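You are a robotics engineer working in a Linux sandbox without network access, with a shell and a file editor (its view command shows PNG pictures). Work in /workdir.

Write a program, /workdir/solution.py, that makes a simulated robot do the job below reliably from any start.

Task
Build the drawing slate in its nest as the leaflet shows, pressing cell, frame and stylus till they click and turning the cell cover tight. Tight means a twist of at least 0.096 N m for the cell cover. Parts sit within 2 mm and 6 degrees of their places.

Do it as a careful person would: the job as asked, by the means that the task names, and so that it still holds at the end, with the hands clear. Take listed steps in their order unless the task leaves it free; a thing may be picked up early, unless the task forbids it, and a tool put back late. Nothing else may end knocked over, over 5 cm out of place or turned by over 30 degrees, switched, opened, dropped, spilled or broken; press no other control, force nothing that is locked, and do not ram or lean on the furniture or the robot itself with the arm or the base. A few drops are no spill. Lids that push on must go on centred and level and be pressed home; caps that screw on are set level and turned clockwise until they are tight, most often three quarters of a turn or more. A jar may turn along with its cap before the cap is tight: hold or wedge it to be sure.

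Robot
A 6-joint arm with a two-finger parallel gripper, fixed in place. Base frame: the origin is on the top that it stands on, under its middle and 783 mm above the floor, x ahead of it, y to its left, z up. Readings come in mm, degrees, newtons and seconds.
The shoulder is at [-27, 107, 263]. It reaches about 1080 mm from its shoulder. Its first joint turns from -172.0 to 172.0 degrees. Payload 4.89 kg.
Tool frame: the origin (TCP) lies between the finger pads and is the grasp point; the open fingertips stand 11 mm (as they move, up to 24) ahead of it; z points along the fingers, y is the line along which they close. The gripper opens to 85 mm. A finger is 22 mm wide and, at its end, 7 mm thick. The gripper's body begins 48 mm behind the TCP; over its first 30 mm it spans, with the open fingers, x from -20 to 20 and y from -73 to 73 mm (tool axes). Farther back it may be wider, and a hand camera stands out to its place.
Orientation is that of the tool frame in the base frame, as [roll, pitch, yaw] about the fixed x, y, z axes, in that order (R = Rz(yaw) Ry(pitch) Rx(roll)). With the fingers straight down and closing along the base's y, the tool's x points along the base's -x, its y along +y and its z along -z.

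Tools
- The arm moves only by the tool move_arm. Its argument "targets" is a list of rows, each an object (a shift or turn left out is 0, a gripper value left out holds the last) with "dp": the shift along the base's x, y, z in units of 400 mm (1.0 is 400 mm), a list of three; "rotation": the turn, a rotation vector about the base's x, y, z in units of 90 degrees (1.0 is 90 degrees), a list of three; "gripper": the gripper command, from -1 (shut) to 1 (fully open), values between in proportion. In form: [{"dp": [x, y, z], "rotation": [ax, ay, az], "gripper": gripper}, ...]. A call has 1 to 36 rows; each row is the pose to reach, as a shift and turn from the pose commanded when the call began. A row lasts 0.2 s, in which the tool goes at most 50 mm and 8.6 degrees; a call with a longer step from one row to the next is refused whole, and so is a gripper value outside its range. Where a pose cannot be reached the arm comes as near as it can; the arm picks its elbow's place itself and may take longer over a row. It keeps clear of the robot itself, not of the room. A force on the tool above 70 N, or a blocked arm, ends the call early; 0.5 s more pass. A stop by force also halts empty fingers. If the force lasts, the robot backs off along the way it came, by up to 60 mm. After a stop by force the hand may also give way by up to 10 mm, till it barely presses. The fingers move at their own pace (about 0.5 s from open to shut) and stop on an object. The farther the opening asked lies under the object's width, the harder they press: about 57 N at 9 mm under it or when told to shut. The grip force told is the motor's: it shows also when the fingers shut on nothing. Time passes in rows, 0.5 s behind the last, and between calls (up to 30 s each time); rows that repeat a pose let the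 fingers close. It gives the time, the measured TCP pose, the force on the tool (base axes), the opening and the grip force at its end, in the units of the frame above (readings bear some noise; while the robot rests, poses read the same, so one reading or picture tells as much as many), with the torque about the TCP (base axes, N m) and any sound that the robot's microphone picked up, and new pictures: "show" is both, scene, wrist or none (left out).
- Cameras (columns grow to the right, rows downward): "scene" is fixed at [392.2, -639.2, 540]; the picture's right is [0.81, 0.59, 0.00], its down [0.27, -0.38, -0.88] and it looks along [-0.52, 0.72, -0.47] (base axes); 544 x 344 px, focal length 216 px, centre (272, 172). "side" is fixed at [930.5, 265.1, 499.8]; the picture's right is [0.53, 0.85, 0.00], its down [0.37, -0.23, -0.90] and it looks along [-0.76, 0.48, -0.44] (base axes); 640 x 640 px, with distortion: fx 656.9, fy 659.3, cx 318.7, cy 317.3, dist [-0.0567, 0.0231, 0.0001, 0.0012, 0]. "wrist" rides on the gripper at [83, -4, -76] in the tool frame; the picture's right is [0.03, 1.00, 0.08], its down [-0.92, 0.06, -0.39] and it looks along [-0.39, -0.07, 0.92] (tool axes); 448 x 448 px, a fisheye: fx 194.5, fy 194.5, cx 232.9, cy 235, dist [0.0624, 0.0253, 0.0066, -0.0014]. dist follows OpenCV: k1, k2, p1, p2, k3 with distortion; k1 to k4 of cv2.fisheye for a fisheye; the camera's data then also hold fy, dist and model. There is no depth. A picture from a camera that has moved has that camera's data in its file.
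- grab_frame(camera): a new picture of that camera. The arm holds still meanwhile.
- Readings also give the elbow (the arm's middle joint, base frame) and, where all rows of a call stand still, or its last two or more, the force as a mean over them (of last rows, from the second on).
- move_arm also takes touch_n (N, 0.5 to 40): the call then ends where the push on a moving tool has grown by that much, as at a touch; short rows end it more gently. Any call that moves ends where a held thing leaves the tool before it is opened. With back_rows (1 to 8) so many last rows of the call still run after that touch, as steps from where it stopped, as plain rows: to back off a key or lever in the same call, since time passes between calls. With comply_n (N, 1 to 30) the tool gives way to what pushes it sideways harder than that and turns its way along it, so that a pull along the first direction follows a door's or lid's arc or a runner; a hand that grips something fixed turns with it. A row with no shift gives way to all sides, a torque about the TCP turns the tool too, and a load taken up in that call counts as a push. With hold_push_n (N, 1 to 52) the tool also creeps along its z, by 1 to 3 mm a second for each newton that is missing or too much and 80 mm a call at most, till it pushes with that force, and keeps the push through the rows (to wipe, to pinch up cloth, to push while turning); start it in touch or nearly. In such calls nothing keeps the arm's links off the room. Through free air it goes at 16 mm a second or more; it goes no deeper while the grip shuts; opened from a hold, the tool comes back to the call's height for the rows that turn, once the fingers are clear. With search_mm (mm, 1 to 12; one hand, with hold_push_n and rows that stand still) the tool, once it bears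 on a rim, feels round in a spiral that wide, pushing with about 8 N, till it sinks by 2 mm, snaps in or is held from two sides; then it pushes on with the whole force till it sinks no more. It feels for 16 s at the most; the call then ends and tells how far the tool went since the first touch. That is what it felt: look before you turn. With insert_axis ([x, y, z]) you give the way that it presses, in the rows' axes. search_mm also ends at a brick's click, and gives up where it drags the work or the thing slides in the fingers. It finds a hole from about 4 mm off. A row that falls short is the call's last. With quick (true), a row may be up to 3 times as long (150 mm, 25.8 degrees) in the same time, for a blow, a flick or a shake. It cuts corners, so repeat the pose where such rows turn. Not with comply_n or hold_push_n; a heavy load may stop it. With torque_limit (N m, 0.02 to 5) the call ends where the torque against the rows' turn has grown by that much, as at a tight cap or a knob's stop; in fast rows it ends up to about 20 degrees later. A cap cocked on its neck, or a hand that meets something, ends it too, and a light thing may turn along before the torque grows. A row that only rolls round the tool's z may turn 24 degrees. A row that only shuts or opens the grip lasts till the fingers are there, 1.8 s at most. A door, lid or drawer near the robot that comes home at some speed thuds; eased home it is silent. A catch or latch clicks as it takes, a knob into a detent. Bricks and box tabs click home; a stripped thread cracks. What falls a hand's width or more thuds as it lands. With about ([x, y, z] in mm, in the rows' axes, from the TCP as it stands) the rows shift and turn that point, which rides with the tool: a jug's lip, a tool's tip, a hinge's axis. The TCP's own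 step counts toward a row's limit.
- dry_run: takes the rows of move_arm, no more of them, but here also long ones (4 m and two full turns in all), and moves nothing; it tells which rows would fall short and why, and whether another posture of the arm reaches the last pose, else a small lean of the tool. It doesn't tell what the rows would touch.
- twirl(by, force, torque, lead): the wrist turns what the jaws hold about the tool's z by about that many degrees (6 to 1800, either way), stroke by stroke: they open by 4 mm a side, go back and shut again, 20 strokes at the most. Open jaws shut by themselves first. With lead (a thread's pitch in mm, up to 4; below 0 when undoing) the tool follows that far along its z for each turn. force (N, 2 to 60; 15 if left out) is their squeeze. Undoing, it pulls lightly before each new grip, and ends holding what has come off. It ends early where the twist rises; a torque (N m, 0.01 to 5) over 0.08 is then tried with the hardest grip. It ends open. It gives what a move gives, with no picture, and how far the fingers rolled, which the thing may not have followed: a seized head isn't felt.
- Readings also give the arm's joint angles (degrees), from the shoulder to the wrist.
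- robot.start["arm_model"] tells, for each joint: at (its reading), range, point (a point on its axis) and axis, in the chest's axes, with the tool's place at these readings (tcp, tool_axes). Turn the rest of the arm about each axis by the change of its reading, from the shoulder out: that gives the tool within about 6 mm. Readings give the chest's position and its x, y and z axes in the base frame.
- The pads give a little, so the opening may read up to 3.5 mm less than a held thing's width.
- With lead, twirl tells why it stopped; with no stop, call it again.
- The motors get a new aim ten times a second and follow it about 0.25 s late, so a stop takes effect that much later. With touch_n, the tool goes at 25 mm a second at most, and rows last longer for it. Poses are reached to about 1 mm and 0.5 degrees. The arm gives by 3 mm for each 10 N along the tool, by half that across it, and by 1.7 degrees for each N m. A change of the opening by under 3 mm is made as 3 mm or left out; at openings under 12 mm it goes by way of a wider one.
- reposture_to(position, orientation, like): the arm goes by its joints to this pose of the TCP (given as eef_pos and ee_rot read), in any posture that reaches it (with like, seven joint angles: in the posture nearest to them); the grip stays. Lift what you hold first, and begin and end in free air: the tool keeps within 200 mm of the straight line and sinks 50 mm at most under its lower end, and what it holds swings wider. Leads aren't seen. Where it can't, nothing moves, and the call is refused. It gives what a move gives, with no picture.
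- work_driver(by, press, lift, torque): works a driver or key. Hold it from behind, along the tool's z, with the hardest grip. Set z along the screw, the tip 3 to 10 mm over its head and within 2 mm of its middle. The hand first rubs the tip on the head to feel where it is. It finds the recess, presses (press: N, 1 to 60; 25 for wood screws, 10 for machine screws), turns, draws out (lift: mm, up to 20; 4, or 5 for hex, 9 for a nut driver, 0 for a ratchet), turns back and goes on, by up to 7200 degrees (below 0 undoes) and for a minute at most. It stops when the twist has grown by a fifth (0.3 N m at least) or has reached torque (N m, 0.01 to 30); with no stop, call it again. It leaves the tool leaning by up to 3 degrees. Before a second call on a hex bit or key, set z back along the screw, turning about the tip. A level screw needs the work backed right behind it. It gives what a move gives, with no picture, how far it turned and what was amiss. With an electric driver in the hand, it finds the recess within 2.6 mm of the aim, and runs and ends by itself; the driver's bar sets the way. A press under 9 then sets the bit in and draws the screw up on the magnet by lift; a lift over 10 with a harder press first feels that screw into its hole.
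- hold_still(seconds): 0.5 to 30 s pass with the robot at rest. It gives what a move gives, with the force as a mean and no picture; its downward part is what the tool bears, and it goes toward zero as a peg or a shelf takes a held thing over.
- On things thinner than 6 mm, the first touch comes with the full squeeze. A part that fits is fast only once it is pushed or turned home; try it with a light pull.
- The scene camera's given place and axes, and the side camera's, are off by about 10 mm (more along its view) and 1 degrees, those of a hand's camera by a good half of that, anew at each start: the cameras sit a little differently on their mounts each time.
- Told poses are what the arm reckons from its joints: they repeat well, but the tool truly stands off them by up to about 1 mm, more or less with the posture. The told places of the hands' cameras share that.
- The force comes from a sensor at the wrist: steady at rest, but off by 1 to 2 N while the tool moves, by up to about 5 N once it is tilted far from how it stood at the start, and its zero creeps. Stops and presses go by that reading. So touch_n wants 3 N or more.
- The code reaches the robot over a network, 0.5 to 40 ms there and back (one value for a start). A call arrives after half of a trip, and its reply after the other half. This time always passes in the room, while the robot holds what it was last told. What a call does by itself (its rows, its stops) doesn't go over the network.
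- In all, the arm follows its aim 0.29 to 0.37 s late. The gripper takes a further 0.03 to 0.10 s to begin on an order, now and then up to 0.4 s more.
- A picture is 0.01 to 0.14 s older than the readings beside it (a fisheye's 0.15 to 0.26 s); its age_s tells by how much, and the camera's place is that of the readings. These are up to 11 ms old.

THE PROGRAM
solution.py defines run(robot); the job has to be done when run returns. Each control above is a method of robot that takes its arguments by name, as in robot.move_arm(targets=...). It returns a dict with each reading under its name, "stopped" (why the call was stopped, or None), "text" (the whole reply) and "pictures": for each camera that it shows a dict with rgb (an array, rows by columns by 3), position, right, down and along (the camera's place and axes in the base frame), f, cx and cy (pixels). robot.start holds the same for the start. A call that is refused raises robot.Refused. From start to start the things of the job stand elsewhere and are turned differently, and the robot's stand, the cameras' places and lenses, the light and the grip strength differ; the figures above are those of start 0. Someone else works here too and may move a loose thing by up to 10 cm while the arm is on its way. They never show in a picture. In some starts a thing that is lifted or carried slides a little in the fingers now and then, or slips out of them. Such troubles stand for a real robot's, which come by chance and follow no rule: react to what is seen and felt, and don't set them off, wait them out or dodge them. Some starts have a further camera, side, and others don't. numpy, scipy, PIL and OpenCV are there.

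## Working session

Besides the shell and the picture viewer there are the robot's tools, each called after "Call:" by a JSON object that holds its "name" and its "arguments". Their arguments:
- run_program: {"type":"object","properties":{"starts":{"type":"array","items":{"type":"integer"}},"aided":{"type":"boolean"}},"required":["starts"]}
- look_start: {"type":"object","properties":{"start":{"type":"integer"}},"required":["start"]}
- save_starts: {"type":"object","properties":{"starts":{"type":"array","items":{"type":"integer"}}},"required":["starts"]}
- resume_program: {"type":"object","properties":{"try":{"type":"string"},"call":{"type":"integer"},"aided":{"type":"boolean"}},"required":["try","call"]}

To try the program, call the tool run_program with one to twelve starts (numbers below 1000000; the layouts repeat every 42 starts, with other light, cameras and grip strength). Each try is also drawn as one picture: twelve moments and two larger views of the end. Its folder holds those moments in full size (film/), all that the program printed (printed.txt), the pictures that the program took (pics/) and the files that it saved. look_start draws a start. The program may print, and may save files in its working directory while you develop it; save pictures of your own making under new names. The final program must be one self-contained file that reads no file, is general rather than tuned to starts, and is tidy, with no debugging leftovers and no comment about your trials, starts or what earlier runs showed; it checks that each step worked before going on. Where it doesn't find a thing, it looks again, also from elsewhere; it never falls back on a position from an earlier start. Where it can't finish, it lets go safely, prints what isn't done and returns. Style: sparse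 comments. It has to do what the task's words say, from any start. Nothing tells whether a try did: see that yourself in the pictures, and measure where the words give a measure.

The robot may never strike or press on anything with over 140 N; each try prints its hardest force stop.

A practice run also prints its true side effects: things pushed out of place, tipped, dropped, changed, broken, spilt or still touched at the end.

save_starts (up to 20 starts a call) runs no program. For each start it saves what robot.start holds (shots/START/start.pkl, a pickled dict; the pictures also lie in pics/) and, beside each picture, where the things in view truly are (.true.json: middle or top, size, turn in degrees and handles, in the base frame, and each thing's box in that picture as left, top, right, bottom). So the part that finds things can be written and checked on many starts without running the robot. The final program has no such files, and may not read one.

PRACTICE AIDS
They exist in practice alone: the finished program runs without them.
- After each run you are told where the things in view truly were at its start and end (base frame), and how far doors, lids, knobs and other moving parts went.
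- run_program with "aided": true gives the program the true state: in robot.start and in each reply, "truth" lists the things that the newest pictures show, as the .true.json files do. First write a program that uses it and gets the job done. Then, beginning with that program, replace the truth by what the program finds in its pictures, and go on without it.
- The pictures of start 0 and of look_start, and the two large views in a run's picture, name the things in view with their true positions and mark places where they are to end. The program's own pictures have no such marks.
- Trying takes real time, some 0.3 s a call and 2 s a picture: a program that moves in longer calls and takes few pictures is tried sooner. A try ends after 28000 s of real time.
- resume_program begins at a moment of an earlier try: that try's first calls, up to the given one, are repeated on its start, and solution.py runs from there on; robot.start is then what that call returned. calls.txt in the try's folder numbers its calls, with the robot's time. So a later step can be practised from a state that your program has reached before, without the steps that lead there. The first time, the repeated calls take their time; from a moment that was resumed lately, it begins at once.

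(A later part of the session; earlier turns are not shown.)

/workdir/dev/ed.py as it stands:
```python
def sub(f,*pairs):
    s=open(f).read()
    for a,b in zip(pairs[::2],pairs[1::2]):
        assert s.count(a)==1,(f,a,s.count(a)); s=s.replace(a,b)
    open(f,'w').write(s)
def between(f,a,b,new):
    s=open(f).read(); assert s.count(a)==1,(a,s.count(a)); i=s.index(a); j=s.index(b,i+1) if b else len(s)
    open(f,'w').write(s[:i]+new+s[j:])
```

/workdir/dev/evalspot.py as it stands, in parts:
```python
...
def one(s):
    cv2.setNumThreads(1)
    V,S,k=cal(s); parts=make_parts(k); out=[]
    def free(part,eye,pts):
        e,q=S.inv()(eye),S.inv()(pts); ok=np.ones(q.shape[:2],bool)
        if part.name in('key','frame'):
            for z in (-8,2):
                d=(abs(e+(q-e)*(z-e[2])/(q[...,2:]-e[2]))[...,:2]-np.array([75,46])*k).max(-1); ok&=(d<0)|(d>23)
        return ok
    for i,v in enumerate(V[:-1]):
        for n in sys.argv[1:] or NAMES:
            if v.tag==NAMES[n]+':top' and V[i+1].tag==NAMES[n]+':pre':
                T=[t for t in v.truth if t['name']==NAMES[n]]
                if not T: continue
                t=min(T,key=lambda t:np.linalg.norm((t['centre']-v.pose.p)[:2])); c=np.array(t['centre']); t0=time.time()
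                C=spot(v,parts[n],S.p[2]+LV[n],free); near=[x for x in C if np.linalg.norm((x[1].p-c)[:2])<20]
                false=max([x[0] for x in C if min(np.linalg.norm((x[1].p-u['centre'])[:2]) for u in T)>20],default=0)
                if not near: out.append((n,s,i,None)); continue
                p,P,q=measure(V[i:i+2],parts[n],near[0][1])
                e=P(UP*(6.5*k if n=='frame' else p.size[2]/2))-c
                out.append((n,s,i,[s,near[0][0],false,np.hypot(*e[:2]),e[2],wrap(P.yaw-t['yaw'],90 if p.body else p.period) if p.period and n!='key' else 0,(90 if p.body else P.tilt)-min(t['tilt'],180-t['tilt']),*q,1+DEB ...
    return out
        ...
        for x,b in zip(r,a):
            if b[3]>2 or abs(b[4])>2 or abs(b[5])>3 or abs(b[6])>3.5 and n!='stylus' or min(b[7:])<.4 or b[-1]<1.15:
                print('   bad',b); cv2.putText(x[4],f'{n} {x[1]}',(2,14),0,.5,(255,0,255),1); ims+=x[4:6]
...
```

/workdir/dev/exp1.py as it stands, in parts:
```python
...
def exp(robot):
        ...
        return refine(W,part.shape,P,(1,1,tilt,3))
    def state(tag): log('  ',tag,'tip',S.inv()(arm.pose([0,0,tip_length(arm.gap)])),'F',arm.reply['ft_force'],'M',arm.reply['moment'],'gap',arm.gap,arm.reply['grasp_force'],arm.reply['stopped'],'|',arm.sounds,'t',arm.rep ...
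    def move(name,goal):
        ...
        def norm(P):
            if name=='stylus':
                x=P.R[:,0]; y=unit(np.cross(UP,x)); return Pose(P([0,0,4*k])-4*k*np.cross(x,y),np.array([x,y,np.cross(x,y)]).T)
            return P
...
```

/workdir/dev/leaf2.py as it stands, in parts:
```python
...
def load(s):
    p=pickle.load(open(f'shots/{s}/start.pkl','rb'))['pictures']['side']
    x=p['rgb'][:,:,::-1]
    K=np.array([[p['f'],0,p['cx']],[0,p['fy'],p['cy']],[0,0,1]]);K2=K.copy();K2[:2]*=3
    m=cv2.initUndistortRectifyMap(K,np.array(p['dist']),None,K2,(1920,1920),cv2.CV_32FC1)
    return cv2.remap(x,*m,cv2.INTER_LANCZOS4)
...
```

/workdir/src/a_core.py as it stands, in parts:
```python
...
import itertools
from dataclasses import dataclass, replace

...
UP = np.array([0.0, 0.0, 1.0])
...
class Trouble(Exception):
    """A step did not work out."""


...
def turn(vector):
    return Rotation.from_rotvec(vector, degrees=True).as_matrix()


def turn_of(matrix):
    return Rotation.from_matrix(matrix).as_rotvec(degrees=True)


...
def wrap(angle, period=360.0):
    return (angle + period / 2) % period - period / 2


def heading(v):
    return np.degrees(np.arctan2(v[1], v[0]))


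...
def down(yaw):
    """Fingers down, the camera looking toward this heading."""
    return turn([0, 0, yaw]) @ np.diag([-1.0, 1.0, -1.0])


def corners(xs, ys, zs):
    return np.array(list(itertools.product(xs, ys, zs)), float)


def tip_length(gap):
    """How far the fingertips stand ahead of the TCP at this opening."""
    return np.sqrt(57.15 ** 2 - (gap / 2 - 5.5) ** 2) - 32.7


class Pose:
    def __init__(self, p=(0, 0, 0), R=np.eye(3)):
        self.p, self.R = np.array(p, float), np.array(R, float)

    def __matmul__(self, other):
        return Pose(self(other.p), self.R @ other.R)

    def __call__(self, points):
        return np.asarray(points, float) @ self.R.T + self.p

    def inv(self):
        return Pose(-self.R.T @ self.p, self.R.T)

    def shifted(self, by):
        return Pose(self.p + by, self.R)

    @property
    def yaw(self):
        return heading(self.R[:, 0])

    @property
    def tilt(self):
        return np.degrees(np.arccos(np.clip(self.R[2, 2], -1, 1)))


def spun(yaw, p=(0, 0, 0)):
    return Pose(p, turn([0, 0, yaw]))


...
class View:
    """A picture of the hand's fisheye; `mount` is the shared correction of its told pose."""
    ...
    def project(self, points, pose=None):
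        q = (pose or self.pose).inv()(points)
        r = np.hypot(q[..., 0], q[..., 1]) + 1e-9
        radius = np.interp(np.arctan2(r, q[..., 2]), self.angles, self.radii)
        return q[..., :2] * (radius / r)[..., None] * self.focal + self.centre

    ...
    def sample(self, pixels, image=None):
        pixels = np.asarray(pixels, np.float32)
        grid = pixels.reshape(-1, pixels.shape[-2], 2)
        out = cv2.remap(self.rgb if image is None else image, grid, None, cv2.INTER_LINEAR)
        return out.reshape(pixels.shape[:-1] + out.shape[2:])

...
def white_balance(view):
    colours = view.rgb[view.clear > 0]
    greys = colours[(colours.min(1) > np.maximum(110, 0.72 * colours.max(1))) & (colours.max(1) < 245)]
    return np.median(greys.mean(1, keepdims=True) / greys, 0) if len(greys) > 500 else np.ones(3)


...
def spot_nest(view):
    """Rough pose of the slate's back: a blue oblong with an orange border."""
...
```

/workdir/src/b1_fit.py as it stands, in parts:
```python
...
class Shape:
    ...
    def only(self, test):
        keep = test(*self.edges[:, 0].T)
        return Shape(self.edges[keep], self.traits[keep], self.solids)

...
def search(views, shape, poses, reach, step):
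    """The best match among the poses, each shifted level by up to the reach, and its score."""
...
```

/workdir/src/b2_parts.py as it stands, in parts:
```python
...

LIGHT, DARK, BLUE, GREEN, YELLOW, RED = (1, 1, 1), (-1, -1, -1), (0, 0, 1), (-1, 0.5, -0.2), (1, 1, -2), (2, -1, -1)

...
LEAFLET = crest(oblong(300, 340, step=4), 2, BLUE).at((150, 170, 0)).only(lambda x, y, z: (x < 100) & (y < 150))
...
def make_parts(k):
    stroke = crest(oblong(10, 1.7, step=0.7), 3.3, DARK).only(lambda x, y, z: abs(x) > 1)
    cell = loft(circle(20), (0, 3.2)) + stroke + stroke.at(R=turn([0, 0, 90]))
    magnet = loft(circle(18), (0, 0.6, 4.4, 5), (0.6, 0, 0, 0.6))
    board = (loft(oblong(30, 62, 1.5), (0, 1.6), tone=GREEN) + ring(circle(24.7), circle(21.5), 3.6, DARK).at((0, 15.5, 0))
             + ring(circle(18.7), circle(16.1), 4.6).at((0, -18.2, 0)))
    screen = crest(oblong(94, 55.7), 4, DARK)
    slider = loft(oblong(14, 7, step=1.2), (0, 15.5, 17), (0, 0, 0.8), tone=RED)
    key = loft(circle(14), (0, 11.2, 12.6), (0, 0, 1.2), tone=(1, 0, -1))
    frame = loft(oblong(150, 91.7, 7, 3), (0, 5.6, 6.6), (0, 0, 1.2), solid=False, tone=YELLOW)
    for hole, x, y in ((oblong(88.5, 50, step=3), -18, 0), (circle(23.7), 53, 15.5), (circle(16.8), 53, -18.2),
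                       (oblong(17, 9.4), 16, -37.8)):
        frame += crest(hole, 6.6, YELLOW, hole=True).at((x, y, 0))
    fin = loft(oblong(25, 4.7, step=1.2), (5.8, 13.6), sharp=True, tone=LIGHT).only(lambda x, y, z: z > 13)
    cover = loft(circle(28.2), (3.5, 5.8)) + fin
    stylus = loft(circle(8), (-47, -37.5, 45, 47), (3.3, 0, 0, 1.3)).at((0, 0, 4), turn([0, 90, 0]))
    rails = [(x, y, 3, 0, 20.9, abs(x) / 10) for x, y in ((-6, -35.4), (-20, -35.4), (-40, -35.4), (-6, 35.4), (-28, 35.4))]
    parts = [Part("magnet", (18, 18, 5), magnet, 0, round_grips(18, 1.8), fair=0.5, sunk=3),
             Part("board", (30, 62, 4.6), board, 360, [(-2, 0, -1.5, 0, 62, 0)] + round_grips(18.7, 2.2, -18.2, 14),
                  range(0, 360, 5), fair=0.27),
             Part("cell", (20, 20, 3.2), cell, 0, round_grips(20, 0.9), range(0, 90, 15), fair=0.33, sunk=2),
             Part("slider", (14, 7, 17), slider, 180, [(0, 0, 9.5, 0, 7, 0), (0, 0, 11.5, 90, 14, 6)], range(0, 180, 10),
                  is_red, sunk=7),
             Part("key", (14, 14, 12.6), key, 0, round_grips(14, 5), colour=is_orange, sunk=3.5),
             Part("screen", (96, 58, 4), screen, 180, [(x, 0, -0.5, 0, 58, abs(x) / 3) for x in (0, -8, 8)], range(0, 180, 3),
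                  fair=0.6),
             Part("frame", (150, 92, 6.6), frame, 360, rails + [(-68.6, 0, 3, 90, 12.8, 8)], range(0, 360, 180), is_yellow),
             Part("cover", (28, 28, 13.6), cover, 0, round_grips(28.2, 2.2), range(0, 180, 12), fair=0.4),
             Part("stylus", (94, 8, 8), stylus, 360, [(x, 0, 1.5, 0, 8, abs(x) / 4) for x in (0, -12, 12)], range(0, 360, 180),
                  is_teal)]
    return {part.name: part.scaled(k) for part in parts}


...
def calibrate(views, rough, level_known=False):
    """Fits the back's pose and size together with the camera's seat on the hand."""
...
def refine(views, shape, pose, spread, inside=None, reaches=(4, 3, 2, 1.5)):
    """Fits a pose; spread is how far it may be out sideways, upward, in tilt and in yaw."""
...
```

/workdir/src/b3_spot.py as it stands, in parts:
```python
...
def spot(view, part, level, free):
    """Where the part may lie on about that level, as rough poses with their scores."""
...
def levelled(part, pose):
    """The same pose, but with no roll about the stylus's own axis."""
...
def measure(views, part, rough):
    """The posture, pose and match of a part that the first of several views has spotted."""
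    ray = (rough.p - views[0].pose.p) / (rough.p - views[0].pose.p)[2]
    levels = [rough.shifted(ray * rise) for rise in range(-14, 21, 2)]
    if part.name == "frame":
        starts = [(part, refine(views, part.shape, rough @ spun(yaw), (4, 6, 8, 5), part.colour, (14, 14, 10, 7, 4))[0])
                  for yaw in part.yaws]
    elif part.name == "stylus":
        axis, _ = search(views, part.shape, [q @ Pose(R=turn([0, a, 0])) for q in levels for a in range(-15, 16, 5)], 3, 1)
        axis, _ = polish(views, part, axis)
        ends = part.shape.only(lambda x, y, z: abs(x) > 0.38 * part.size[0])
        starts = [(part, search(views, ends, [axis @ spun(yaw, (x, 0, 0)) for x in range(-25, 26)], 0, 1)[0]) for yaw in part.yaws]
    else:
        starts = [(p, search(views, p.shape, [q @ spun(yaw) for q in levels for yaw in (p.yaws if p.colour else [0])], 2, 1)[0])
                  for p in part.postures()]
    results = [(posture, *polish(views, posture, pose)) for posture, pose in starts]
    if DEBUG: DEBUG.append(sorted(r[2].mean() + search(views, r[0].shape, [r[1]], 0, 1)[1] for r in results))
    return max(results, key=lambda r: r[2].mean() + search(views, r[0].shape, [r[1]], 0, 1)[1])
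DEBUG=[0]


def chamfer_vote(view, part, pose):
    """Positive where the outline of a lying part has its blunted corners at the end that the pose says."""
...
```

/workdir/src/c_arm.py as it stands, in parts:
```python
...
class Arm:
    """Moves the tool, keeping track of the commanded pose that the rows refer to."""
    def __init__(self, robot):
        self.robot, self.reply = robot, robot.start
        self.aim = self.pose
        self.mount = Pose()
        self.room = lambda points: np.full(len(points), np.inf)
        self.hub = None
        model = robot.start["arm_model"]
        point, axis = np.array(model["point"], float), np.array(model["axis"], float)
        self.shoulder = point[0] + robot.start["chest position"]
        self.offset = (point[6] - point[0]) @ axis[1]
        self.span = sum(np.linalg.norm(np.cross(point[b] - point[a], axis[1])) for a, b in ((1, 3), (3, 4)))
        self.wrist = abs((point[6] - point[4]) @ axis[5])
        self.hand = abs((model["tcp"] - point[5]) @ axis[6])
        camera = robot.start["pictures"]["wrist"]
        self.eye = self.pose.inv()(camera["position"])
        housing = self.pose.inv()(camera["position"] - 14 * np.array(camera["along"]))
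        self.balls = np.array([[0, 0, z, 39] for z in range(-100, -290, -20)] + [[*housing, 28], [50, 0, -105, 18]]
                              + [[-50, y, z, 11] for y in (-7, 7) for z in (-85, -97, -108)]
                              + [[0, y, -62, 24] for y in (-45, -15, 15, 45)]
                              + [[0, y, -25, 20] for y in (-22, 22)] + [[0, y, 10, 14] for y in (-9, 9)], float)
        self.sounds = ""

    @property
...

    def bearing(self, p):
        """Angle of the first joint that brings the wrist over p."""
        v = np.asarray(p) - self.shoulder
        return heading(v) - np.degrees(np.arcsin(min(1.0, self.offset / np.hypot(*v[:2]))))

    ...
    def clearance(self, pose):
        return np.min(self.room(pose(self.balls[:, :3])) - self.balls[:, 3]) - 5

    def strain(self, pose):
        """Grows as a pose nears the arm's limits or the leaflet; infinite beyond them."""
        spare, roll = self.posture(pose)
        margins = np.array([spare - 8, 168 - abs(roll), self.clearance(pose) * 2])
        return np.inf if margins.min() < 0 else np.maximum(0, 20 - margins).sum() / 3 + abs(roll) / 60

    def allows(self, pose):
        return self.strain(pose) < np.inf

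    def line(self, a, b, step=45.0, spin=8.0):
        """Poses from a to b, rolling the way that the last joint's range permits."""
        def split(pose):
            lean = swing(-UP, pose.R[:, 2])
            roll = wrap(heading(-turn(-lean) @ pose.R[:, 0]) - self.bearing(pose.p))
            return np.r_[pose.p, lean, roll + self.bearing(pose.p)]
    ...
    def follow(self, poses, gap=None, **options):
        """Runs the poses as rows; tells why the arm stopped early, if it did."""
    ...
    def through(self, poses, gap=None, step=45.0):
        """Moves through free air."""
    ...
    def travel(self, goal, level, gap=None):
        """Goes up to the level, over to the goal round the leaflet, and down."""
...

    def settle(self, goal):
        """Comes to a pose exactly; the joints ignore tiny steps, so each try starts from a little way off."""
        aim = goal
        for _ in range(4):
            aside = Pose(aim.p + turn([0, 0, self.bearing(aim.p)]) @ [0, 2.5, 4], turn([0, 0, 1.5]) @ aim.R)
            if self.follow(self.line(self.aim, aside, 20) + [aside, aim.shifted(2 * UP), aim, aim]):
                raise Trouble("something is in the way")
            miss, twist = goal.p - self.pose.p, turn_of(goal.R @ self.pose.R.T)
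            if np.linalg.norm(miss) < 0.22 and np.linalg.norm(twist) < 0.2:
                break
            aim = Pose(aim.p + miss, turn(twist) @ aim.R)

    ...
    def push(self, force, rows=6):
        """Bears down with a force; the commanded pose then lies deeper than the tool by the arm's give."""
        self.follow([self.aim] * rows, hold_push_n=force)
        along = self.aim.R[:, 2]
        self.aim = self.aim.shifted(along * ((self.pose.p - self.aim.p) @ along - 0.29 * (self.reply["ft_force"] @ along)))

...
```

View /workdir/v/a.png

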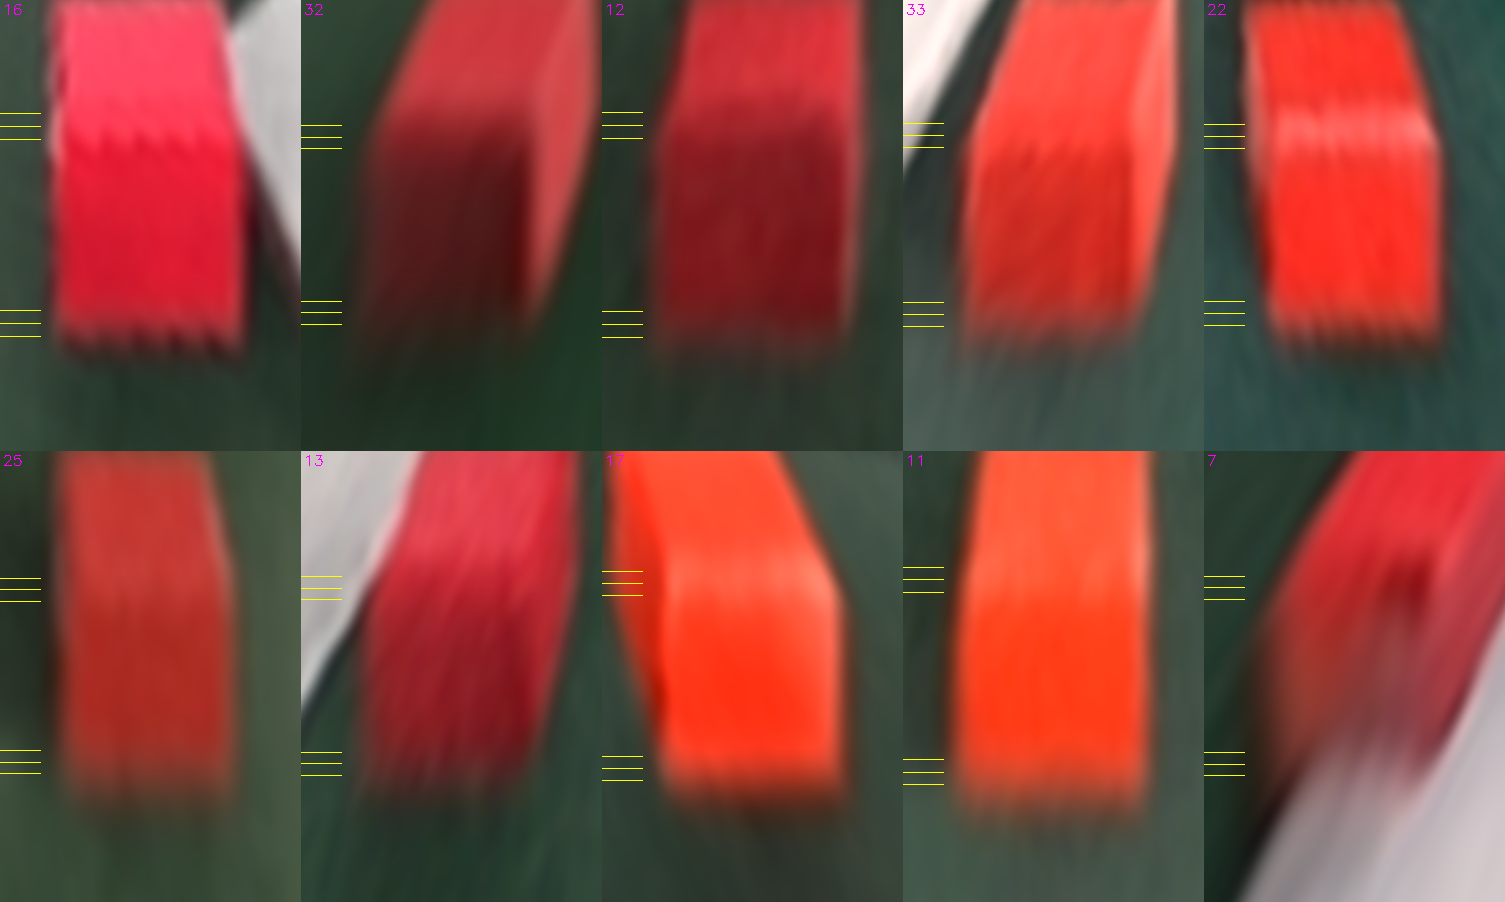

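```bash
cd /workdir
cat > dev/e.py <<'E'
from ed import *
sub('src/b2_parts.py','(0, 15.5, 17), (0, 0, 0.8)','(0, 1.1, 15, 17), (0.6, 0, 0, 1)','(0, 0, 9.5, 0, 7, 0)','(0, 0, 10, 0, 7, 0)','(-2, 0, -1.5, 0, 62, 0)','(-2, 0, -0.7, 0, 62, 0)','(x, 0, -0.5, 0, 58','(x, 0, 0.3, 0, 58')
sub('src/b3_spot.py','DEBUG=[0]\n','','''    if DEBUG: DEBUG.append(sorted(r[2].mean() + search(views, r[0].shape, [r[1]], 0, 1)[1] for r in results))\n''','')
sub('dev/evalspot.py',"*q,1+DEBUG[-1][-1]-([0]+DEBUG[-1])[-2]],over","*q],over"," or b[-1]<1.15","")
between('src/c_arm.py','    def settle(',None,'''    def settle(self, goal, gap=None):
        """Comes to a pose closely; the joints ignore tiny steps, so each try starts from a little way off."""
        for angle in (90, 270, 45, 225, 135, 315):
            aside = goal.shifted(turn([0, 0, self.bearing(goal.p) + angle]) @ [2, 0, 3])
            self.through([aside, aside, goal], gap, 20)
            if np.linalg.norm((goal.p - self.pose.p)[:2]) < 0.3:
                break

    def shift(self, by, step=20.0, **options):
        return self.follow(self.line(self.aim, self.aim.shifted(by), step), **options)

    def feel(self, depth, step=1.2, up=UP):
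        """Sinks slowly; tells whether it met something."""
        return bool(self.shift(-depth * up, step, touch_n=3.5))

    def jaws(self, gap):
        self.follow([self.aim] * 3, gap)

    def push(self, force, poses=None, **options):
        """Bears down with a force; the commanded pose then lies deeper than the tool by the arm's give."""
        stopped = self.follow(poses or [self.aim] * 6, hold_push_n=force, **options)
        along = self.aim.R[:, 2]
        self.aim = self.aim.shifted(along * ((self.pose.p - self.aim.p) @ along - 0.29 * (self.reply["ft_force"] @ along)))
        return stopped

    def look(self):
        picture = self.robot.grab_frame(camera="wrist")["pictures"]["wrist"]
        return View(picture, self.pose, self.gap, self.mount, self.balance)


''')
sub('src/c_arm.py','self.mount = Pose()','self.mount, self.balance = Pose(), 1.0',
'''        self.sounds = ""
''','''        self.load = np.zeros((0, 4))
        self.sounds = ""
''','''        return np.min(self.room(pose(self.balls[:, :3])) - self.balls[:, 3]) - 5''','''        balls = np.r_[self.balls, self.load]
        return np.min(self.room(pose(balls[:, :3])) - balls[:, 3]) - 5''',
'''    def bearing(self''','''    @property
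    def tip(self):
        """Height of the fingertips' lowest corner."""
        return self.pose(corners((-11, 11), [0], [tip_length(self.gap)]))[:, 2].min()

    def bearing(self''')
E
python dev/e.py
cat > src/d1_bench.py <<'E'
# ---------------------------------------------------------------- the bench and where things are on it

def box_distance(points, half):
    """Signed distance from a box about the origin."""
    beyond = abs(points) - half
    return np.linalg.norm(np.maximum(beyond, 0), axis=-1) + np.minimum(beyond.max(-1), 0)


@dataclass
class Sighting:
    part: Part
    pose: Pose
    views: list = None

    def distance(self, points, axes=3):
        half = self.part.size / 2
        return box_distance((self.pose.inv()(points) - half * UP)[..., :axes], half[:axes]).min()

    @property
    def outline(self):
        return self.pose(self.part.shape.edges[::3, 0])


class Bench:
    """Finds the nest, the leaflet and the loose parts with the hand camera."""

    def __init__(self, arm):
        self.arm = arm
        self.leads, self.seated, self.surveys = {}, [], 0
        self.slate = self.find_nest()
        arm.room, arm.hub = self.room_unseen, self.slate([-100, -140, 0])
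        views = self.study_nest()
        self.parts = make_parts(self.scale)
        self.survey(views)

    @property
    def level(self):
        return self.slate.p[2] + 60

    def find_nest(self):
        arm = self.arm
        ahead = arm.bearing(arm.pose.p)
        for bearing in np.clip(ahead + np.array([0, 40, -40, 80, -80]), -165, 165):
            over = arm.shoulder * [1, 1, 0] + turn([0, 0, bearing]) @ [560, arm.offset, 330]
            with suppress(Trouble):
                arm.travel(Pose(over, down(bearing) @ turn([0, -15, 0])), 330)
                slate = spot_nest(arm.look())
                if slate:
                    return slate
        raise Trouble("the nest was not found")

    def room_unseen(self, points):
        """Distance from all the space beyond the nest's far end, where the leaflet stands."""
        x, y, z = self.slate.inv()(points).T
        return np.max([95 - x, (0.5 * z - 110 - y) * 0.89, z - 285], 0)

    def study_nest(self):
        arm = self.arm

        def view(x, y, height, yaw):
            R = down(self.slate.yaw + yaw)
            arm.travel(Pose(self.slate([x, y, height]) - R @ arm.eye * [1, 1, 0], R), self.level + 10, 85)
            return arm.look()
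        views = [view(-40, -10, 120, 0)]
        arm.balance, self.slate = white_balance(views[0]), spot_nest(views[0]) or self.slate
        views += [view(0, 30, 60, -90), view(-60, 0, 60, 0), view(0, -30, 60, 90)]
        self.slate, k, _ = calibrate(views, self.slate)
        arm.travel(Pose(self.slate([-18 * k, 26 * k, 46]), down(self.slate.yaw)), self.level, 0)
        if not arm.feel(42, 1.8):
            raise Trouble("the slate's back was not felt where it was seen")
        arm.push(3)
        rise = arm.tip - FLOOR * k - self.slate.p[2]
        self.slate, arm.mount.p = self.slate.shifted(rise * UP), arm.mount.p + rise * views[0].told.R[2]
        views += [view(-28, 78, 42, -70), view(-45, 0, 42, 0), view(-28, -78, 42, 70)]
        self.slate, self.scale, match = calibrate(views, self.slate, level_known=True)
        if match < 0.3:
            raise Trouble("the slate's back was not made out")
        return views

    def look_at(self, point, height, above=1.0, yaws=range(-165, 166, 15)):
        """A picture with the camera above a point (1) or with the fingers above it (0), as nearly as the room allows."""
        arm, options = self.arm, []
        bearing = arm.bearing(point)
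        out, side, _ = turn([0, 0, bearing]).T
        for yaw, lean, short in itertools.product(yaws, (0, 10, 20, 30), (0, 25, -40, 60, -100, 120)):
            R = turn(-lean * side) @ down(bearing + yaw)
            over = point - short * out - R @ (above * arm.eye + (1 - above) * 30 * UP)
            pose = Pose([*over[:2], self.slate.p[2] + height], R)
            options.append((lean / 3 + abs(short) / 3 + np.linalg.norm(turn_of(R @ arm.aim.R.T)) / 60 + arm.strain(pose), pose))
        for cost, pose in sorted(options, key=lambda option: option[0])[:60:12]:
            if cost < np.inf:
                with suppress(Trouble):
                    arm.travel(pose, self.level, 85)
                    return arm.look()
        raise Trouble("a place could not be looked at")

    def survey(self, nest_views=()):
        """Looks the bench over and notes where each part may be; each round looks from other places."""
        step = np.array([-45, 35, 0]) * (0, 1, -1)[self.surveys % 3]
        self.surveys += 1
        views = []
        for place in ((-10, 30), (-190, 30), (-350, 20), (-330, -140), (-130, -150), (20, -160), (170, -180)):
            with suppress(Trouble):
                views.append(self.look_at(self.slate([*place, 0] + step), 115))
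        if nest_views:
            corner, _ = search([*nest_views, *views], LEAFLET, [self.slate @ spun(a, (118, -85, -8)) for a in range(-8, 9, 2)], 30, 2)
            self.to_leaflet = (corner @ Pose(R=turn([-28, 0, 0]))).inv()
            self.arm.room = lambda points: box_distance(self.to_leaflet(points) - [230, 2, 160], [230, 5, 165])
        for name, part in self.parts.items():
            hits = [(score - np.linalg.norm((pose.p - view.pose.p)[:2]) / 2500, pose) for view in views if self.wanted(name)
                    for score, pose in spot(view, part, self.slate.p[2], self.free)]
            self.leads[name] = []
            for _, pose in sorted(hits, key=lambda hit: -hit[0]):
                if all(np.linalg.norm(pose.p - lead.pose.p) > 25 for lead in self.leads[name]):
                    self.leads[name].append(Sighting(part, pose))
            del self.leads[name][5:]

    def wanted(self, name):
        return (2 if name == "magnet" else 1) - sum(seen.part.name == name for seen in self.seated)

    def others(self, seen):
        """The other loose parts, each where it most likely lies."""
        return [lead for name, leads in self.leads.items() for lead in leads[:self.wanted(name)] if lead is not seen]

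    def free(self, part, eye, points):
        """Where a loose part may be seen: not in the leaflet's drawings, on the belt, or in what only looks like it."""
        a, b = self.to_leaflet(eye), self.to_leaflet(points)
        crossing = a + (b - a) * a[1] / (a[1] - b[..., 1:2] + 1e-9)
        free = (a[1] * b[..., 1] > 0) | (crossing[..., 0] < 0) | (crossing[..., 2] < 0)
        for seen in self.seated:
            if seen.part.name == part.name:
                free &= np.linalg.norm((points - seen.pose.p)[..., :2], axis=-1) > 14
        eye, points = self.slate.inv()(eye), self.slate.inv()(points)
        for z in (-8, 2) if part.name in ("key", "frame") else ():
            ground = eye + (points - eye) * (z - eye[2]) / (points[..., 2:] - eye[2])
            beyond = (abs(ground[..., :2]) - self.parts["frame"].size[:2] / 2).max(-1)
            free &= (beyond < 0) | (beyond > 23)
        return free & (points[..., 1] < 150 + part.size[0] / 2) & (points[..., 1] > -290)

    def inspect(self, part, near):
        """Looks closely for a part about a point and measures it."""
        height = 45 + part.size[0] / 4
        for _ in range(2):
            top = self.look_at(near, height)
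            hits = []
            for level in (near[2], *(self.slate.p[2] + np.array([6, -7]))):
                hits += [(score - np.linalg.norm((pose.p - near)[:2]) / 300, pose)
                         for score, pose in spot(top, part, level, self.free) if score > part.fair]
            if part.name == "magnet":
                cell = self.parts["cell"]
                crosses = [pose.p for score, pose in spot(top, cell, near[2], self.free) if score > cell.fair + 0.05]
                hits = [hit for hit in hits if all(np.linalg.norm((hit[1].p - p)[:2]) > 12 for p in crosses)]
            if not hits:
                return None
            rough = max(hits, key=lambda hit: hit[0])[1]
            near, off = rough.p, np.linalg.norm((rough.p - near)[:2])
            if off < 25:
                break
        views = [top, self.look_at(near, height, above=0)]
        posture, pose, match = measure(views, part, rough)
        LOG("inspect", part.name, self.slate.inv()(pose.p), wrap(pose.yaw - self.slate.yaw), pose.tilt, match, bool(posture.body), sight=Sighting(posture, pose, views))
        return Sighting(posture, pose, views) if match.mean() > 0.42 else None

    def find(self, name):
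        for again in range(4):
            if again:
                self.survey()
            leads = self.leads[name]
            while leads:
                seen = self.inspect(self.parts[name], leads.pop(0).pose.p)
                if seen:
                    leads.insert(0, seen)
                    return seen
        raise Missing(f"the {name} was not found")

    def obstacles(self, seen):
        """What the fingers should keep clear of, as a function that gives the distance of points from it."""
        k = self.scale
        boxes = [(0, 0, 75 + 20 / k, 46 + 20 / k, -2), (0, 0, 75 + 5 / k, 46 + 5 / k, 1), (-61, 0, 1, 28, 9), (25, 0, 1, 28, 9)]
        for a in (-1, 1):
            boxes += [(74 * a, 0, 1, 46, 8.5), (0, 45 * a, 75, 1, 8.5)]
            for b in (-1, 1):
                boxes += [(50.4 * a - 18, 27 * b, 1, 5, 13), (46 * a - 18, 31.3 * b, 5, 1, 13)]
        x, y, length, width, top = k * np.array(boxes).T
        middles, halves = np.c_[x, y, top - 20][:, None], np.c_[length, width, top * 0 + 20][:, None]
        things = self.others(seen) + [other for other in self.seated if other.part.size[2] > 10]
        to_slate = self.slate.inv()

        def distance(points):
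            near = [thing.distance(points) for thing in things if np.linalg.norm(thing.pose.p - points[0]) < 60 + thing.part.size[0]]
            return min([box_distance(to_slate(points) - middles, halves).min(), *near])
        return distance


E
cat > src/d2_job.py <<'E'
# ---------------------------------------------------------------- choosing a grip

@dataclass
class Move:
    """A way to take a part to a goal; hold is the tool's pose in the part's frame."""
    cost: float
    hold: Pose
    width: float
    goal: Pose = None


def holds(part, leans):
    shifts = (0, -5, 5, -10, 10) if part.colour and part.size[0] < 30 else (0,)
    for (x, y, tip, yaw, width, cost), flip, lean in itertools.product(part.grips, (0, 180), leans):
        for shift in [np.clip(0.6 * lean, -8, 8)] if lean else shifts:
            R = down(yaw + flip) @ turn([0, lean, 0])
            middle = [x, y, tip + max(0, 11 * abs(R[2, 0]) - 1.2)] + shift * down(yaw + flip)[:, 0]
            yield Move(cost + abs(lean) / 2 + abs(shift), Pose(middle - R[:, 2] * tip_length(width), R), width)


def finger_points(width, spare):
    """The undersides of the fingers as they close on that width."""
    tip, reach = tip_length(width), width / 2 + np.linspace(1, spare + 7.5, 5)
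    knuckle = reach[-1] + np.array([4, 9])
    return np.r_[corners(np.linspace(-11, 11, 9), np.r_[reach, -reach], [tip]),
                 corners((-11, 0, 11), np.r_[knuckle, -knuckle], [tip - 8])]


def clutter(view, tool, width):
    """How uneven the picture is where the fingers would come down."""
    steps = []
    for side in (-1, 1):
        spots = corners(np.linspace(-12, 12, 13), side * (width / 2 + np.linspace(3, 13, 6)), [tip_length(width)])
        colours = view.sample(view.project(tool(spots))).reshape(13, 6, 3)
        steps += [np.linalg.norm(np.diff(colours, axis=axis), axis=-1).ravel() for axis in (0, 1)]
    return np.clip(np.concatenate(steps) / 30 - 0.5, 0, 1).mean()


# ---------------------------------------------------------------- the job

@dataclass
class Step:
    name: str
    carrier: str   # the part that its seat is on
    seat: tuple
    depth: float   # the height from which it enters the seat
    slack: float   # how far above the seat it may be let go
    top: float     # the height at which the fingers feel it
    clicks: bool = False


STEPS = [Step("magnet", "back", (-40, 0, FLOOR), 3, 2.2, 5),
         Step("magnet", "back", (4, 0, FLOOR), 3, 2.2, 5),
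         Step("board", "back", (53, 0, 6.6), 4, 1.2, 4.6),
         Step("cell", "board", (0, 15.5, 1.6), 3, 2.5, 3.2, True),
         Step("slider", "back", (16, -37.8, FLOOR), 8, 3.5, 17),
         Step("key", "board", (0, -18.2, 1.6), 4, 1.6, 12.6),
         Step("screen", "back", (-18, 0, 8.9), 5, 1.8, 4),
         Step("frame", "back", (0, 0, 9.5), 11, 3.6, 6.7, True),
         Step("cover", "frame", (53, 15.5, 4.6), 4, 4.0, 13.6),
         Step("stylus", "frame", (-18, 36, 7.7), 7, 4.0, 8, True)]
POKES = [(0, 0), (1.2, 0), (-1.2, 0), (0, 1.1), (0, -1.1), (2.5, 0), (-2.5, 0)]


class Job:
    def __init__(self, robot):
        self.arm = Arm(robot)
        self.bench, self.taken_from, self.blocked = None, None, []
        self.todo = list(STEPS)

    def build(self):
        self.bench = Bench(self.arm)
        self.carriers = {"back": self.bench.slate}
        while self.todo:
            self.install(self.todo[0])
            self.todo.pop(0)

    def install(self, step):
        bench, trouble = self.bench, None
        goal = self.carriers[step.carrier] @ Pose(np.multiply(step.seat, bench.scale))
        for _ in range(10):
            try:
                if self.bring(step, goal):
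                    seen = self.finish(step, goal)
                    bench.leads[step.name].pop(0)
                    bench.seated.append(seen)
                    self.carriers[step.name] = spun(seen.pose.yaw, [*seen.pose.p[:2], goal.p[2]])
                    return
            except Trouble as error:
                LOG("TROUBLE", step.name, str(error)[:150])
                trouble = error
                self.let_go()
        raise Missing(f"the {step.name} would not go in: {trouble}")

    def bring(self, step, goal):
        """Puts the part on its seat, or else makes one move toward that; tells which."""
        bench = self.bench
        seen = self.uncovered(step.name)
        if seen.part.body:
            self.stand_up(seen)
            return False
        goals = [(0, goal @ spun(yaw)) for yaw in range(0, 360, seen.part.period or 15)]
        move = self.choose(seen, goals, 6 if step.name in ("magnet", "cell") else 30)
        if not move:
            if step.name in ("magnet", "cell", "slider", "key"):
                self.shelve(seen, [(0, self.rest(yaw)) for yaw in range(0, 360, 15)])
            else:
                self.shelve(seen, self.clearings(seen, (-60, -35, 35, 60)))
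            return False
        self.pick(seen, move)
        self.insert(seen.part, move, step)
        return True

    def uncovered(self, name):
        """Finds a part, first moving away what lies on it."""
        bench = self.bench
        for lead in bench.leads[name][:1]:
            for other in bench.others(lead):
                if other.part.name in ("frame", "stylus") and other.distance(lead.outline, 2) < 4:
                    other = bench.find(other.part.name)
                    if other.distance(lead.outline, 2) < -3:
                        self.shelve(other, self.clearings(other, (0, -20, 20)))
        return bench.find(name)

    def rest(self, yaw, ahead=0.0):
        """A bare spot on the back's floor, for changing the grip."""
        return self.bench.slate @ spun(yaw, np.multiply((-18, 24, FLOOR), self.bench.scale) + [0, ahead, 0])

    def clearings(self, seen, turns):
        """Places beside the nest to set a part down, the nearer and roomier the cheaper."""
        bench, goals = self.bench, []
        for x, y, yaw in itertools.product(range(-420, -130, 12), range(-150, 90, 12), turns):
            there = Sighting(seen.part, spun(seen.pose.yaw + yaw, bench.slate([x, y, 8])))
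            outline = there.outline
            room = min([other.distance(outline, 2) for other in bench.others(seen)]
                       + [there.distance(other.pose.p, 2) for other in bench.others(seen)]
                       + [-box_distance(bench.slate.inv()(outline)[:, :2] - [-300, -30], [200, 175]).max()])
            goals.append((np.linalg.norm(there.pose.p - seen.pose.p) / 10 + 3 * max(0, 20 - room), there.pose))
        return sorted(goals, key=lambda goal: goal[0])[:40]

    def choose(self, seen, goals, most_lean):
        """The best grip that serves both where the part lies and at one of the goals."""
        arm, distance = self.arm, self.bench.obstacles(seen)

        def cost_at(tool, width, spare):
            cost = max(arm.strain(tool), arm.strain(tool.shifted(35 * UP)))
            return cost if cost == np.inf else cost + 8 * max(0, 1.5 - distance(tool(finger_points(width, spare))))
        moves = list(holds(seen.part, [lean for lean in (0, -6, 6, -12, 12, -18, 18, -24, 24, -30, 30) if abs(lean) <= most_lean]))
        for move in moves:
            tool = seen.pose @ move.hold
            move.cost += cost_at(tool, move.width, 4)
            if move.cost < np.inf:
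                move.cost += 40 * clutter(seen.views[0], tool, move.width)
                move.cost += 25 * sum(np.linalg.norm(q.p - tool.p) < 7 and abs(q.R[:, 1] @ tool.R[:, 1]) > 0.8 for q in self.blocked)
        best = Move(np.inf, None, 0)
        for move in sorted(moves, key=lambda move: move.cost):
            for extra, goal in goals:
                if move.cost + extra + 1 < best.cost:
                    cost = move.cost + extra + cost_at(goal @ move.hold, move.width, 2.5)
                    if cost < best.cost:
                        best = Move(cost, move.hold, move.width, goal)
        if best.goal: LOG("choose", best.cost, best.width, best.hold.p, "lean", 180 - best.hold.tilt, "yaw", wrap((best.goal @ best.hold).yaw + 180 - self.bench.slate.yaw))
        return best if best.goal else None

    def pick(self, seen, move):
        """Takes a part, and corrects the move's hold to how it truly sits in the fingers."""
        arm, part, pose = self.arm, seen.part, seen.pose
        lowest = move.hold(corners((-11, 11), [0], [tip_length(move.width)]))[:, 2].min()
        above, play = part.size[2] - lowest + 5, 1.0
        if part.name in ("magnet", "cell", "board") and pose.tilt < 3:
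            tool = pose @ move.hold
            if part.name == "board":
                tool = Pose(pose(lowest * UP) - tool.R[:, 2] * tip_length(0), tool.R)
            arm.travel(tool.shifted((above + 2) * UP), self.bench.level, 0)
            if not arm.feel(11):
                raise Trouble(f"the {part.name} is no longer there")
            arm.push(2)
            LOG("felt", arm.tip - part.size[2] - pose.p[2])
            pose, play = pose.shifted((arm.tip - part.size[2] - pose.p[2]) * UP), 0.0
            arm.shift(8 * UP)
        up = pose.R[:, 2]
        arm.travel((pose @ move.hold).shifted((above + 6) * up), self.bench.level if play else -np.inf, move.width + 16)
        views = seen.views + [arm.look()]
        pose, match = refine(views, part.shape, pose, (1, play, pose.tilt > 1, 2))
        pose = levelled(part, pose)
        LOG("pre", pose.p - seen.pose.p, match, sight=Sighting(part, pose, views))
        if match[-1] < 0.2:
            raise Trouble(f"the {part.name} is no longer there")
        tool = pose @ move.hold
        arm.settle(tool.shifted(above * up), move.width + 8)
        if arm.feel(above, 1.5, up):
            LOG("touched", (arm.pose.p - tool.p) @ up)
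            if (arm.pose.p - tool.p) @ up > min(2.5, (above - 5) / 2):
                self.blocked.append(tool)
                raise Trouble(f"something is in the way beside the {part.name}")
            arm.shift(0.5 * up)
        off = tool.inv()(arm.pose.p) * [1, 0, 1]
        arm.jaws(move.width - 6)
        LOG("grip", off, arm.gap - move.width, arm.reply["grasp_force"], shot=1)
        if not -3.5 < arm.gap - move.width < 2.5:
            self.blocked.append(tool)
            raise Trouble(f"the {part.name} was not gripped")
        move.hold, self.taken_from = move.hold @ Pose(off), arm.pose
        body = corners((-0.5, 0, 0.5), (-0.5, 0, 0.5), [0.5]) * part.size
        arm.load = np.c_[move.hold.inv()(body), np.zeros(len(body))]
        self.lead = seen
        arm.through([arm.aim.shifted(12 * up)], step=5)

    def insert(self, part, move, step):
        """Lowers the held part into its seat, feeling about for it if need be, and lets go."""
        arm, tool = self.arm, move.goal @ move.hold
        above = step.depth + 3.5
        arm.travel(tool.shifted((above + 6) * UP), self.bench.level + (15 if part.name == "frame" else 0))
        LOG("carried", arm.gap - move.width, shot=1)

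        def poke(x, y):
            arm.settle(tool.shifted(tool.R @ [x, y, 0] * [1, 1, 0] + above * UP))
            arm.feel(above + 2.5, 1.0)
            LOG("poke", x, y, tool.inv()(arm.pose.p), arm.reply["ft_force"])
            return arm.pose.p[2] - tool.p[2]
        heights = []
        for x, y in POKES:
            heights.append(poke(x, y))
            if heights[-1] < step.slack or np.ptp(heights) > 1.3:
                break
        if heights[-1] > step.slack and heights[-1] > max(heights) - 1.3:
            poke(*POKES[np.argmin(heights + 0.15 * np.arange(len(heights)))])
        self.release(move)

    def release(self, move):
        arm = self.arm
        arm.jaws(move.width + 5)
        self.lead.pose, self.taken_from, arm.load = move.goal, None, arm.load[:0]
        arm.through([arm.aim.shifted(16 * UP)], step=5)

    def shelve(self, seen, goals, move=None):
        """Sets a part down for the while."""
        move = move or self.choose(seen, goals, 30)
        if not move:
            raise Missing(f"the {seen.part.name} is out of reach")
        self.pick(seen, move)
        self.arm.travel((move.goal @ move.hold).shifted(12 * UP), self.bench.level + 15)
        self.arm.feel(32, 1.5)
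        LOG("shelved", self.arm.pose.p - (move.goal @ move.hold).p, shot=1)
        self.release(move)

    def stand_up(self, seen):
        """Lays a fallen key or slider on the bare spot with its top to the front, or tips it upright from there."""
        bench, part, pose = self.bench, seen.part, seen.pose
        resting = np.linalg.norm(pose.p - self.rest(0).p) < 6
        views = seen.views
        if resting:
            views = [bench.look_at(pose.p, 36, yaws=[yaw]) for yaw in range(-100, 101, 20)]
        votes = [chamfer_vote(view, part, refine([view], part.shape, pose, (1, 0, 0, 2))[0]) for view in views]
        LOG("votes", np.array(votes), sight=Sighting(part, pose, views))
        if sum(votes) < 0:
            pose = seen.pose = pose @ spun(180)
        body = pose @ part.body
        way = heading(body.R[:, 2])
        if not resting or abs(wrap(way - bench.slate.yaw + 90)) > 25:
            return self.shelve(seen, [(abs(yaw) / 2, self.rest(yaw - 90 + pose.yaw - way)) for yaw in (0, -15, 15, -60, 60, 180)])
        length, width = bench.parts[part.name].size[2], abs(np.cross(UP, part.body.R[:, 2])) @ part.size
        R = down(way) @ turn([0, 55, 0])
        corner = pose.p + (min(12.3, 0.83 * length) - length / 2) * body.R[:, 2] + 0.3 * UP
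        tool = Pose(corner + R @ [11, 0, -tip_length(width)], R)
        upright = down(bench.slate.yaw + 90) @ turn([0, -35, 0]) @ R.T @ body.R
        goal = Pose(self.rest(0, 6).p, upright) @ part.body.inv()
        self.shelve(seen, None, Move(0, pose.inv() @ tool, width, goal))

    def finish(self, step, goal):
        """Checks by eye that the part is on its seat, drives it home, and checks by touch that it is down."""
        seen = self.check(step, goal)
        if step.name == "cover":
            self.tighten(seen.part, Pose([*seen.pose.p[:2], goal.p[2]], goal.R))
        if step.name not in ("slider", "key"):
            self.press(step, Pose([*seen.pose.p[:2], goal.p[2]], goal.R))
            seen = self.check(step, goal)
        return seen

    def check(self, step, goal):
        part = self.bench.parts[step.name]
        seen = self.bench.inspect(replace(part, shape=part.shape.only(lambda x, y, z: z >= part.sunk - 0.1)), goal.p)
        if seen:
            self.lead.pose, off = seen.pose, goal.inv() @ seen.pose
            LOG("CHECK", step.name, off.p, off.yaw, off.tilt)
            askew = abs(wrap(off.yaw, part.period)) if part.period else 0
            if not seen.part.body and np.linalg.norm(off.p[:2]) < 2 and askew < 5.5 and off.p[2] < step.depth + 1:
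                return seen
        raise Trouble(f"the {step.name} is off its seat")

    def press(self, step, goal):
        arm, k = self.arm, self.bench.scale
        gap, x = (64 * k, -6 * k) if step.name == "frame" else (0, 0)
        top = goal([x, 0, step.top * k])
        yaws = (0, 180) if self.bench.parts[step.name].period else range(0, 360, 15)
        tool = min((Pose(top + (tip_length(gap) + 8) * UP, down(goal.yaw + yaw)) for yaw in yaws), key=arm.strain)
        arm.travel(tool, self.bench.level, gap)
        arm.sounds = ""
        arm.feel(11)
        arm.push(3)
        LOG("press", step.name, arm.tip - top[2])
        for force in (8, 14, 20, 27, 34, 42, 50) if step.clicks else ():
            arm.push(force)
            LOG("push", force, arm.tip - top[2], arm.sounds)
            if "snap" in arm.sounds:
                break
        if step.clicks:
            arm.push(3)
        height = arm.tip - top[2]
        LOG("HEIGHT", step.name, height, arm.sounds)
        arm.shift(12 * UP)
        if height > 1.1:
            raise Trouble(f"the {step.name} stands too high")

    def tighten(self, part, goal):
        """Turns the cover by its rim, in strokes as long as the leaflet leaves room for."""
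        arm, width = self.arm, part.grips[0, 4]
        strokes = []
        for lean in (0, -5, 5, -9, 9):
            R = down(arm.bearing(goal.p)) @ turn([0, lean, 0])
            hold = Pose((3.2 * self.bench.scale + 8 * abs(R[2, 0])) * UP - R[:, 2] * tip_length(width), R)
            arc = [spun(yaw, goal.p) @ hold for yaw in range(150, -151, -3)]
            for allowed, run in itertools.groupby(arc, arm.allows):
                run = list(run)
                spare = max(0, len(run) - 41) // 2
                strokes.append((allowed * min(len(run), 41) - 2 * abs(lean), run[spare:spare + 41]))
        stroke, turned = max(strokes, key=lambda stroke: stroke[0])[1], 0.0
        while turned < 760 and len(stroke) > 4:
            arm.travel(stroke[0].shifted(9 * UP), self.bench.level - 10, width + 5)
            arm.settle(arm.aim)
            if arm.feel(9, 1.5):
                raise Trouble("the fingers did not get round the cover")
            zero = arm.reply["moment"][2]
            arm.jaws(width - 7)
            LOG("stroke", len(stroke), 180 - stroke[0].tilt, arm.gap - width, arm.reply["ft_force"], arm.reply["moment"], zero)
            stopped = arm.push(4, stroke[:1] * 3 + stroke[1:], torque_limit=0.12)
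            twist = 0.0
            at = int(np.argmin([np.linalg.norm(turn_of(q.R @ arm.pose.R.T)) for q in stroke]))
            while stopped and twist < 0.2 and at + 1 < len(stroke):
                at += 1
                arm.follow([Pose([*stroke[at].p[:2], arm.aim.p[2]], stroke[at].R)] * 3)
                twist = arm.reply["moment"][2] - zero
                LOG("twist", at, twist)
            turned += 3 * at
            LOG("turned", turned, arm.tip - goal.p[2], arm.reply["moment"], arm.sounds, str(stopped)[:60])
            arm.follow([arm.pose] * 2)
            arm.jaws(width + 4)
            arm.shift(12 * UP, 5)
            if twist >= 0.2:
                return
        raise Trouble("the cover's thread did not take")

    def let_go(self):
        """Puts back what is held, opens the fingers and lifts them clear."""
        arm = self.arm
        if self.taken_from:
            if "left the tool" in arm.reply["text"] or arm.reply["grasp_force"] < 3:
                self.lead.pose = Pose([*arm.pose.p[:2], self.bench.slate.p[2]])
            else:
                with suppress(Trouble):
                    arm.travel(self.taken_from.shifted(8 * UP), self.bench.level)
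                arm.feel(arm.tip - self.bench.slate.p[2] + 10, 1.5)
        self.taken_from, arm.load = None, arm.load[:0]
        arm.jaws(arm.gap + 6)
        if self.bench:
            arm.shift(max(0.0, self.bench.level - arm.pose.p[2]) * UP, 8)

    def withdraw(self):
        self.let_go()
        if self.bench:
            with suppress(Trouble):
                self.bench.look_at(self.bench.slate([-60, -20, 0]), 140)


def run(robot):
    job = Job(robot)
    try:
        job.build()
    except (Trouble, Missing, robot.Refused) as error:
        print(f"Stopped: {error}. Not done: {', '.join(step.name for step in job.todo)}.")
    job.withdraw()
E
cat > dev/e.py <<'E'
from ed import *
sub('src/a_core.py','from dataclasses','from contextlib import suppress\nfrom dataclasses','''    """A step did not work out."""
''','''    """A move did not work out; it can be tried again."""


class Missing(Exception):
    """The job cannot go on."""
''')
sub('src/b2_parts.py','''LIGHT, DARK, BLUE''','''FLOOR = 2.45
LIGHT, DARK, BLUE''')
E
python dev/e.py
cat > dev/hook.py <<'E'


# ---- dev hook
import pickle,traceback
np.set_printoptions(suppress=True,precision=2,linewidth=200)
NAMES=dict(magnet='round magnet',cell='coin cell',cover='cell cover',key='erase key',slider='lock slider',stylus='stylus',board='slate circuit board',screen='screen panel',frame='slate frame')
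_L=[];_T=[];_S=[];_J=[]
def _look(self):
    r=self.robot.grab_frame(camera='wrist'); pic=r['pictures']['wrist']
    _L.append(dict(tag='',pic=pic,p=self.pose.p,R=self.pose.R,gap=self.gap,truth=r.get('truth'),mount=(self.mount.p.copy(),self.mount.R.copy()),balance=self.balance))
    v=View(pic,self.pose,self.gap,self.mount,self.balance); v.i=len(_L)-1
    return v
Arm.look=_look
def LOG(*a,sight=None,shot=0):
    job=_J[0]; arm=job.arm; a=list(a)
    if shot and arm.robot.start.get('truth'): arm.look(); _L[-1]['tag']=job.lead_name()+':'+a[0]
    if sight:
        _S.append(dict(tag=a[0],name=sight.part.name,p=sight.pose.p,R=sight.pose.R,size=sight.part.size,views=[v.i for v in sight.views]))
        T=[t for t in _L[-1]['truth'] or [] if t['name']==NAMES[sight.part.name]]
        if T:
            c=sight.pose(UP*sight.part.size[2]*(1 if sight.part.name=='frame' else .5)); t=min(T,key=lambda t:np.linalg.norm(t['centre']-c))
            a+=['| err',c-t['centre'],wrap(sight.pose.yaw-t['yaw'],sight.part.period or 1e-3),'tilt',t['tilt']]
    _T.append(f"{arm.reply['time']:5.0f} #{len(_L)-1} "+' '.join(f'{x:.2f}' if isinstance(x,float) else ' '.join(str(x).split()) for x in a))
Job.lead_name=lambda self: self.todo[0].name
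_init=Job.__init__
def _i(self,robot): _init(self,robot); _J.append(self)
Job.__init__=_i
_run=run
def run(robot):
    try: _run(robot)
    except Exception: _T.append(traceback.format_exc()); print(traceback.format_exc()[-500:])
    b=_J[0].bench
    if b: _L[0]['S']=(b.slate.p,b.slate.R,b.scale)
    pickle.dump(dict(L=_L,S=_S),open('log.pkl','wb')); open('log.txt','w').write('\n'.join(_T)+'\n')
    print('troubles',sum('TROUBLE' in t for t in _T))
E
cat > dev/build.sh <<'E'
cd /workdir
if [ "$1" = final ]; then cat src/*.py | grep -v 'LOG(' > solution.py; else cat src/*.py dev/hook.py > solution.py; fi
python -c "import ast;ast.parse(open('solution.py').read())" && wc -l solution.py
E
sh dev/build.sh
```

```text
1387 solution.py
```

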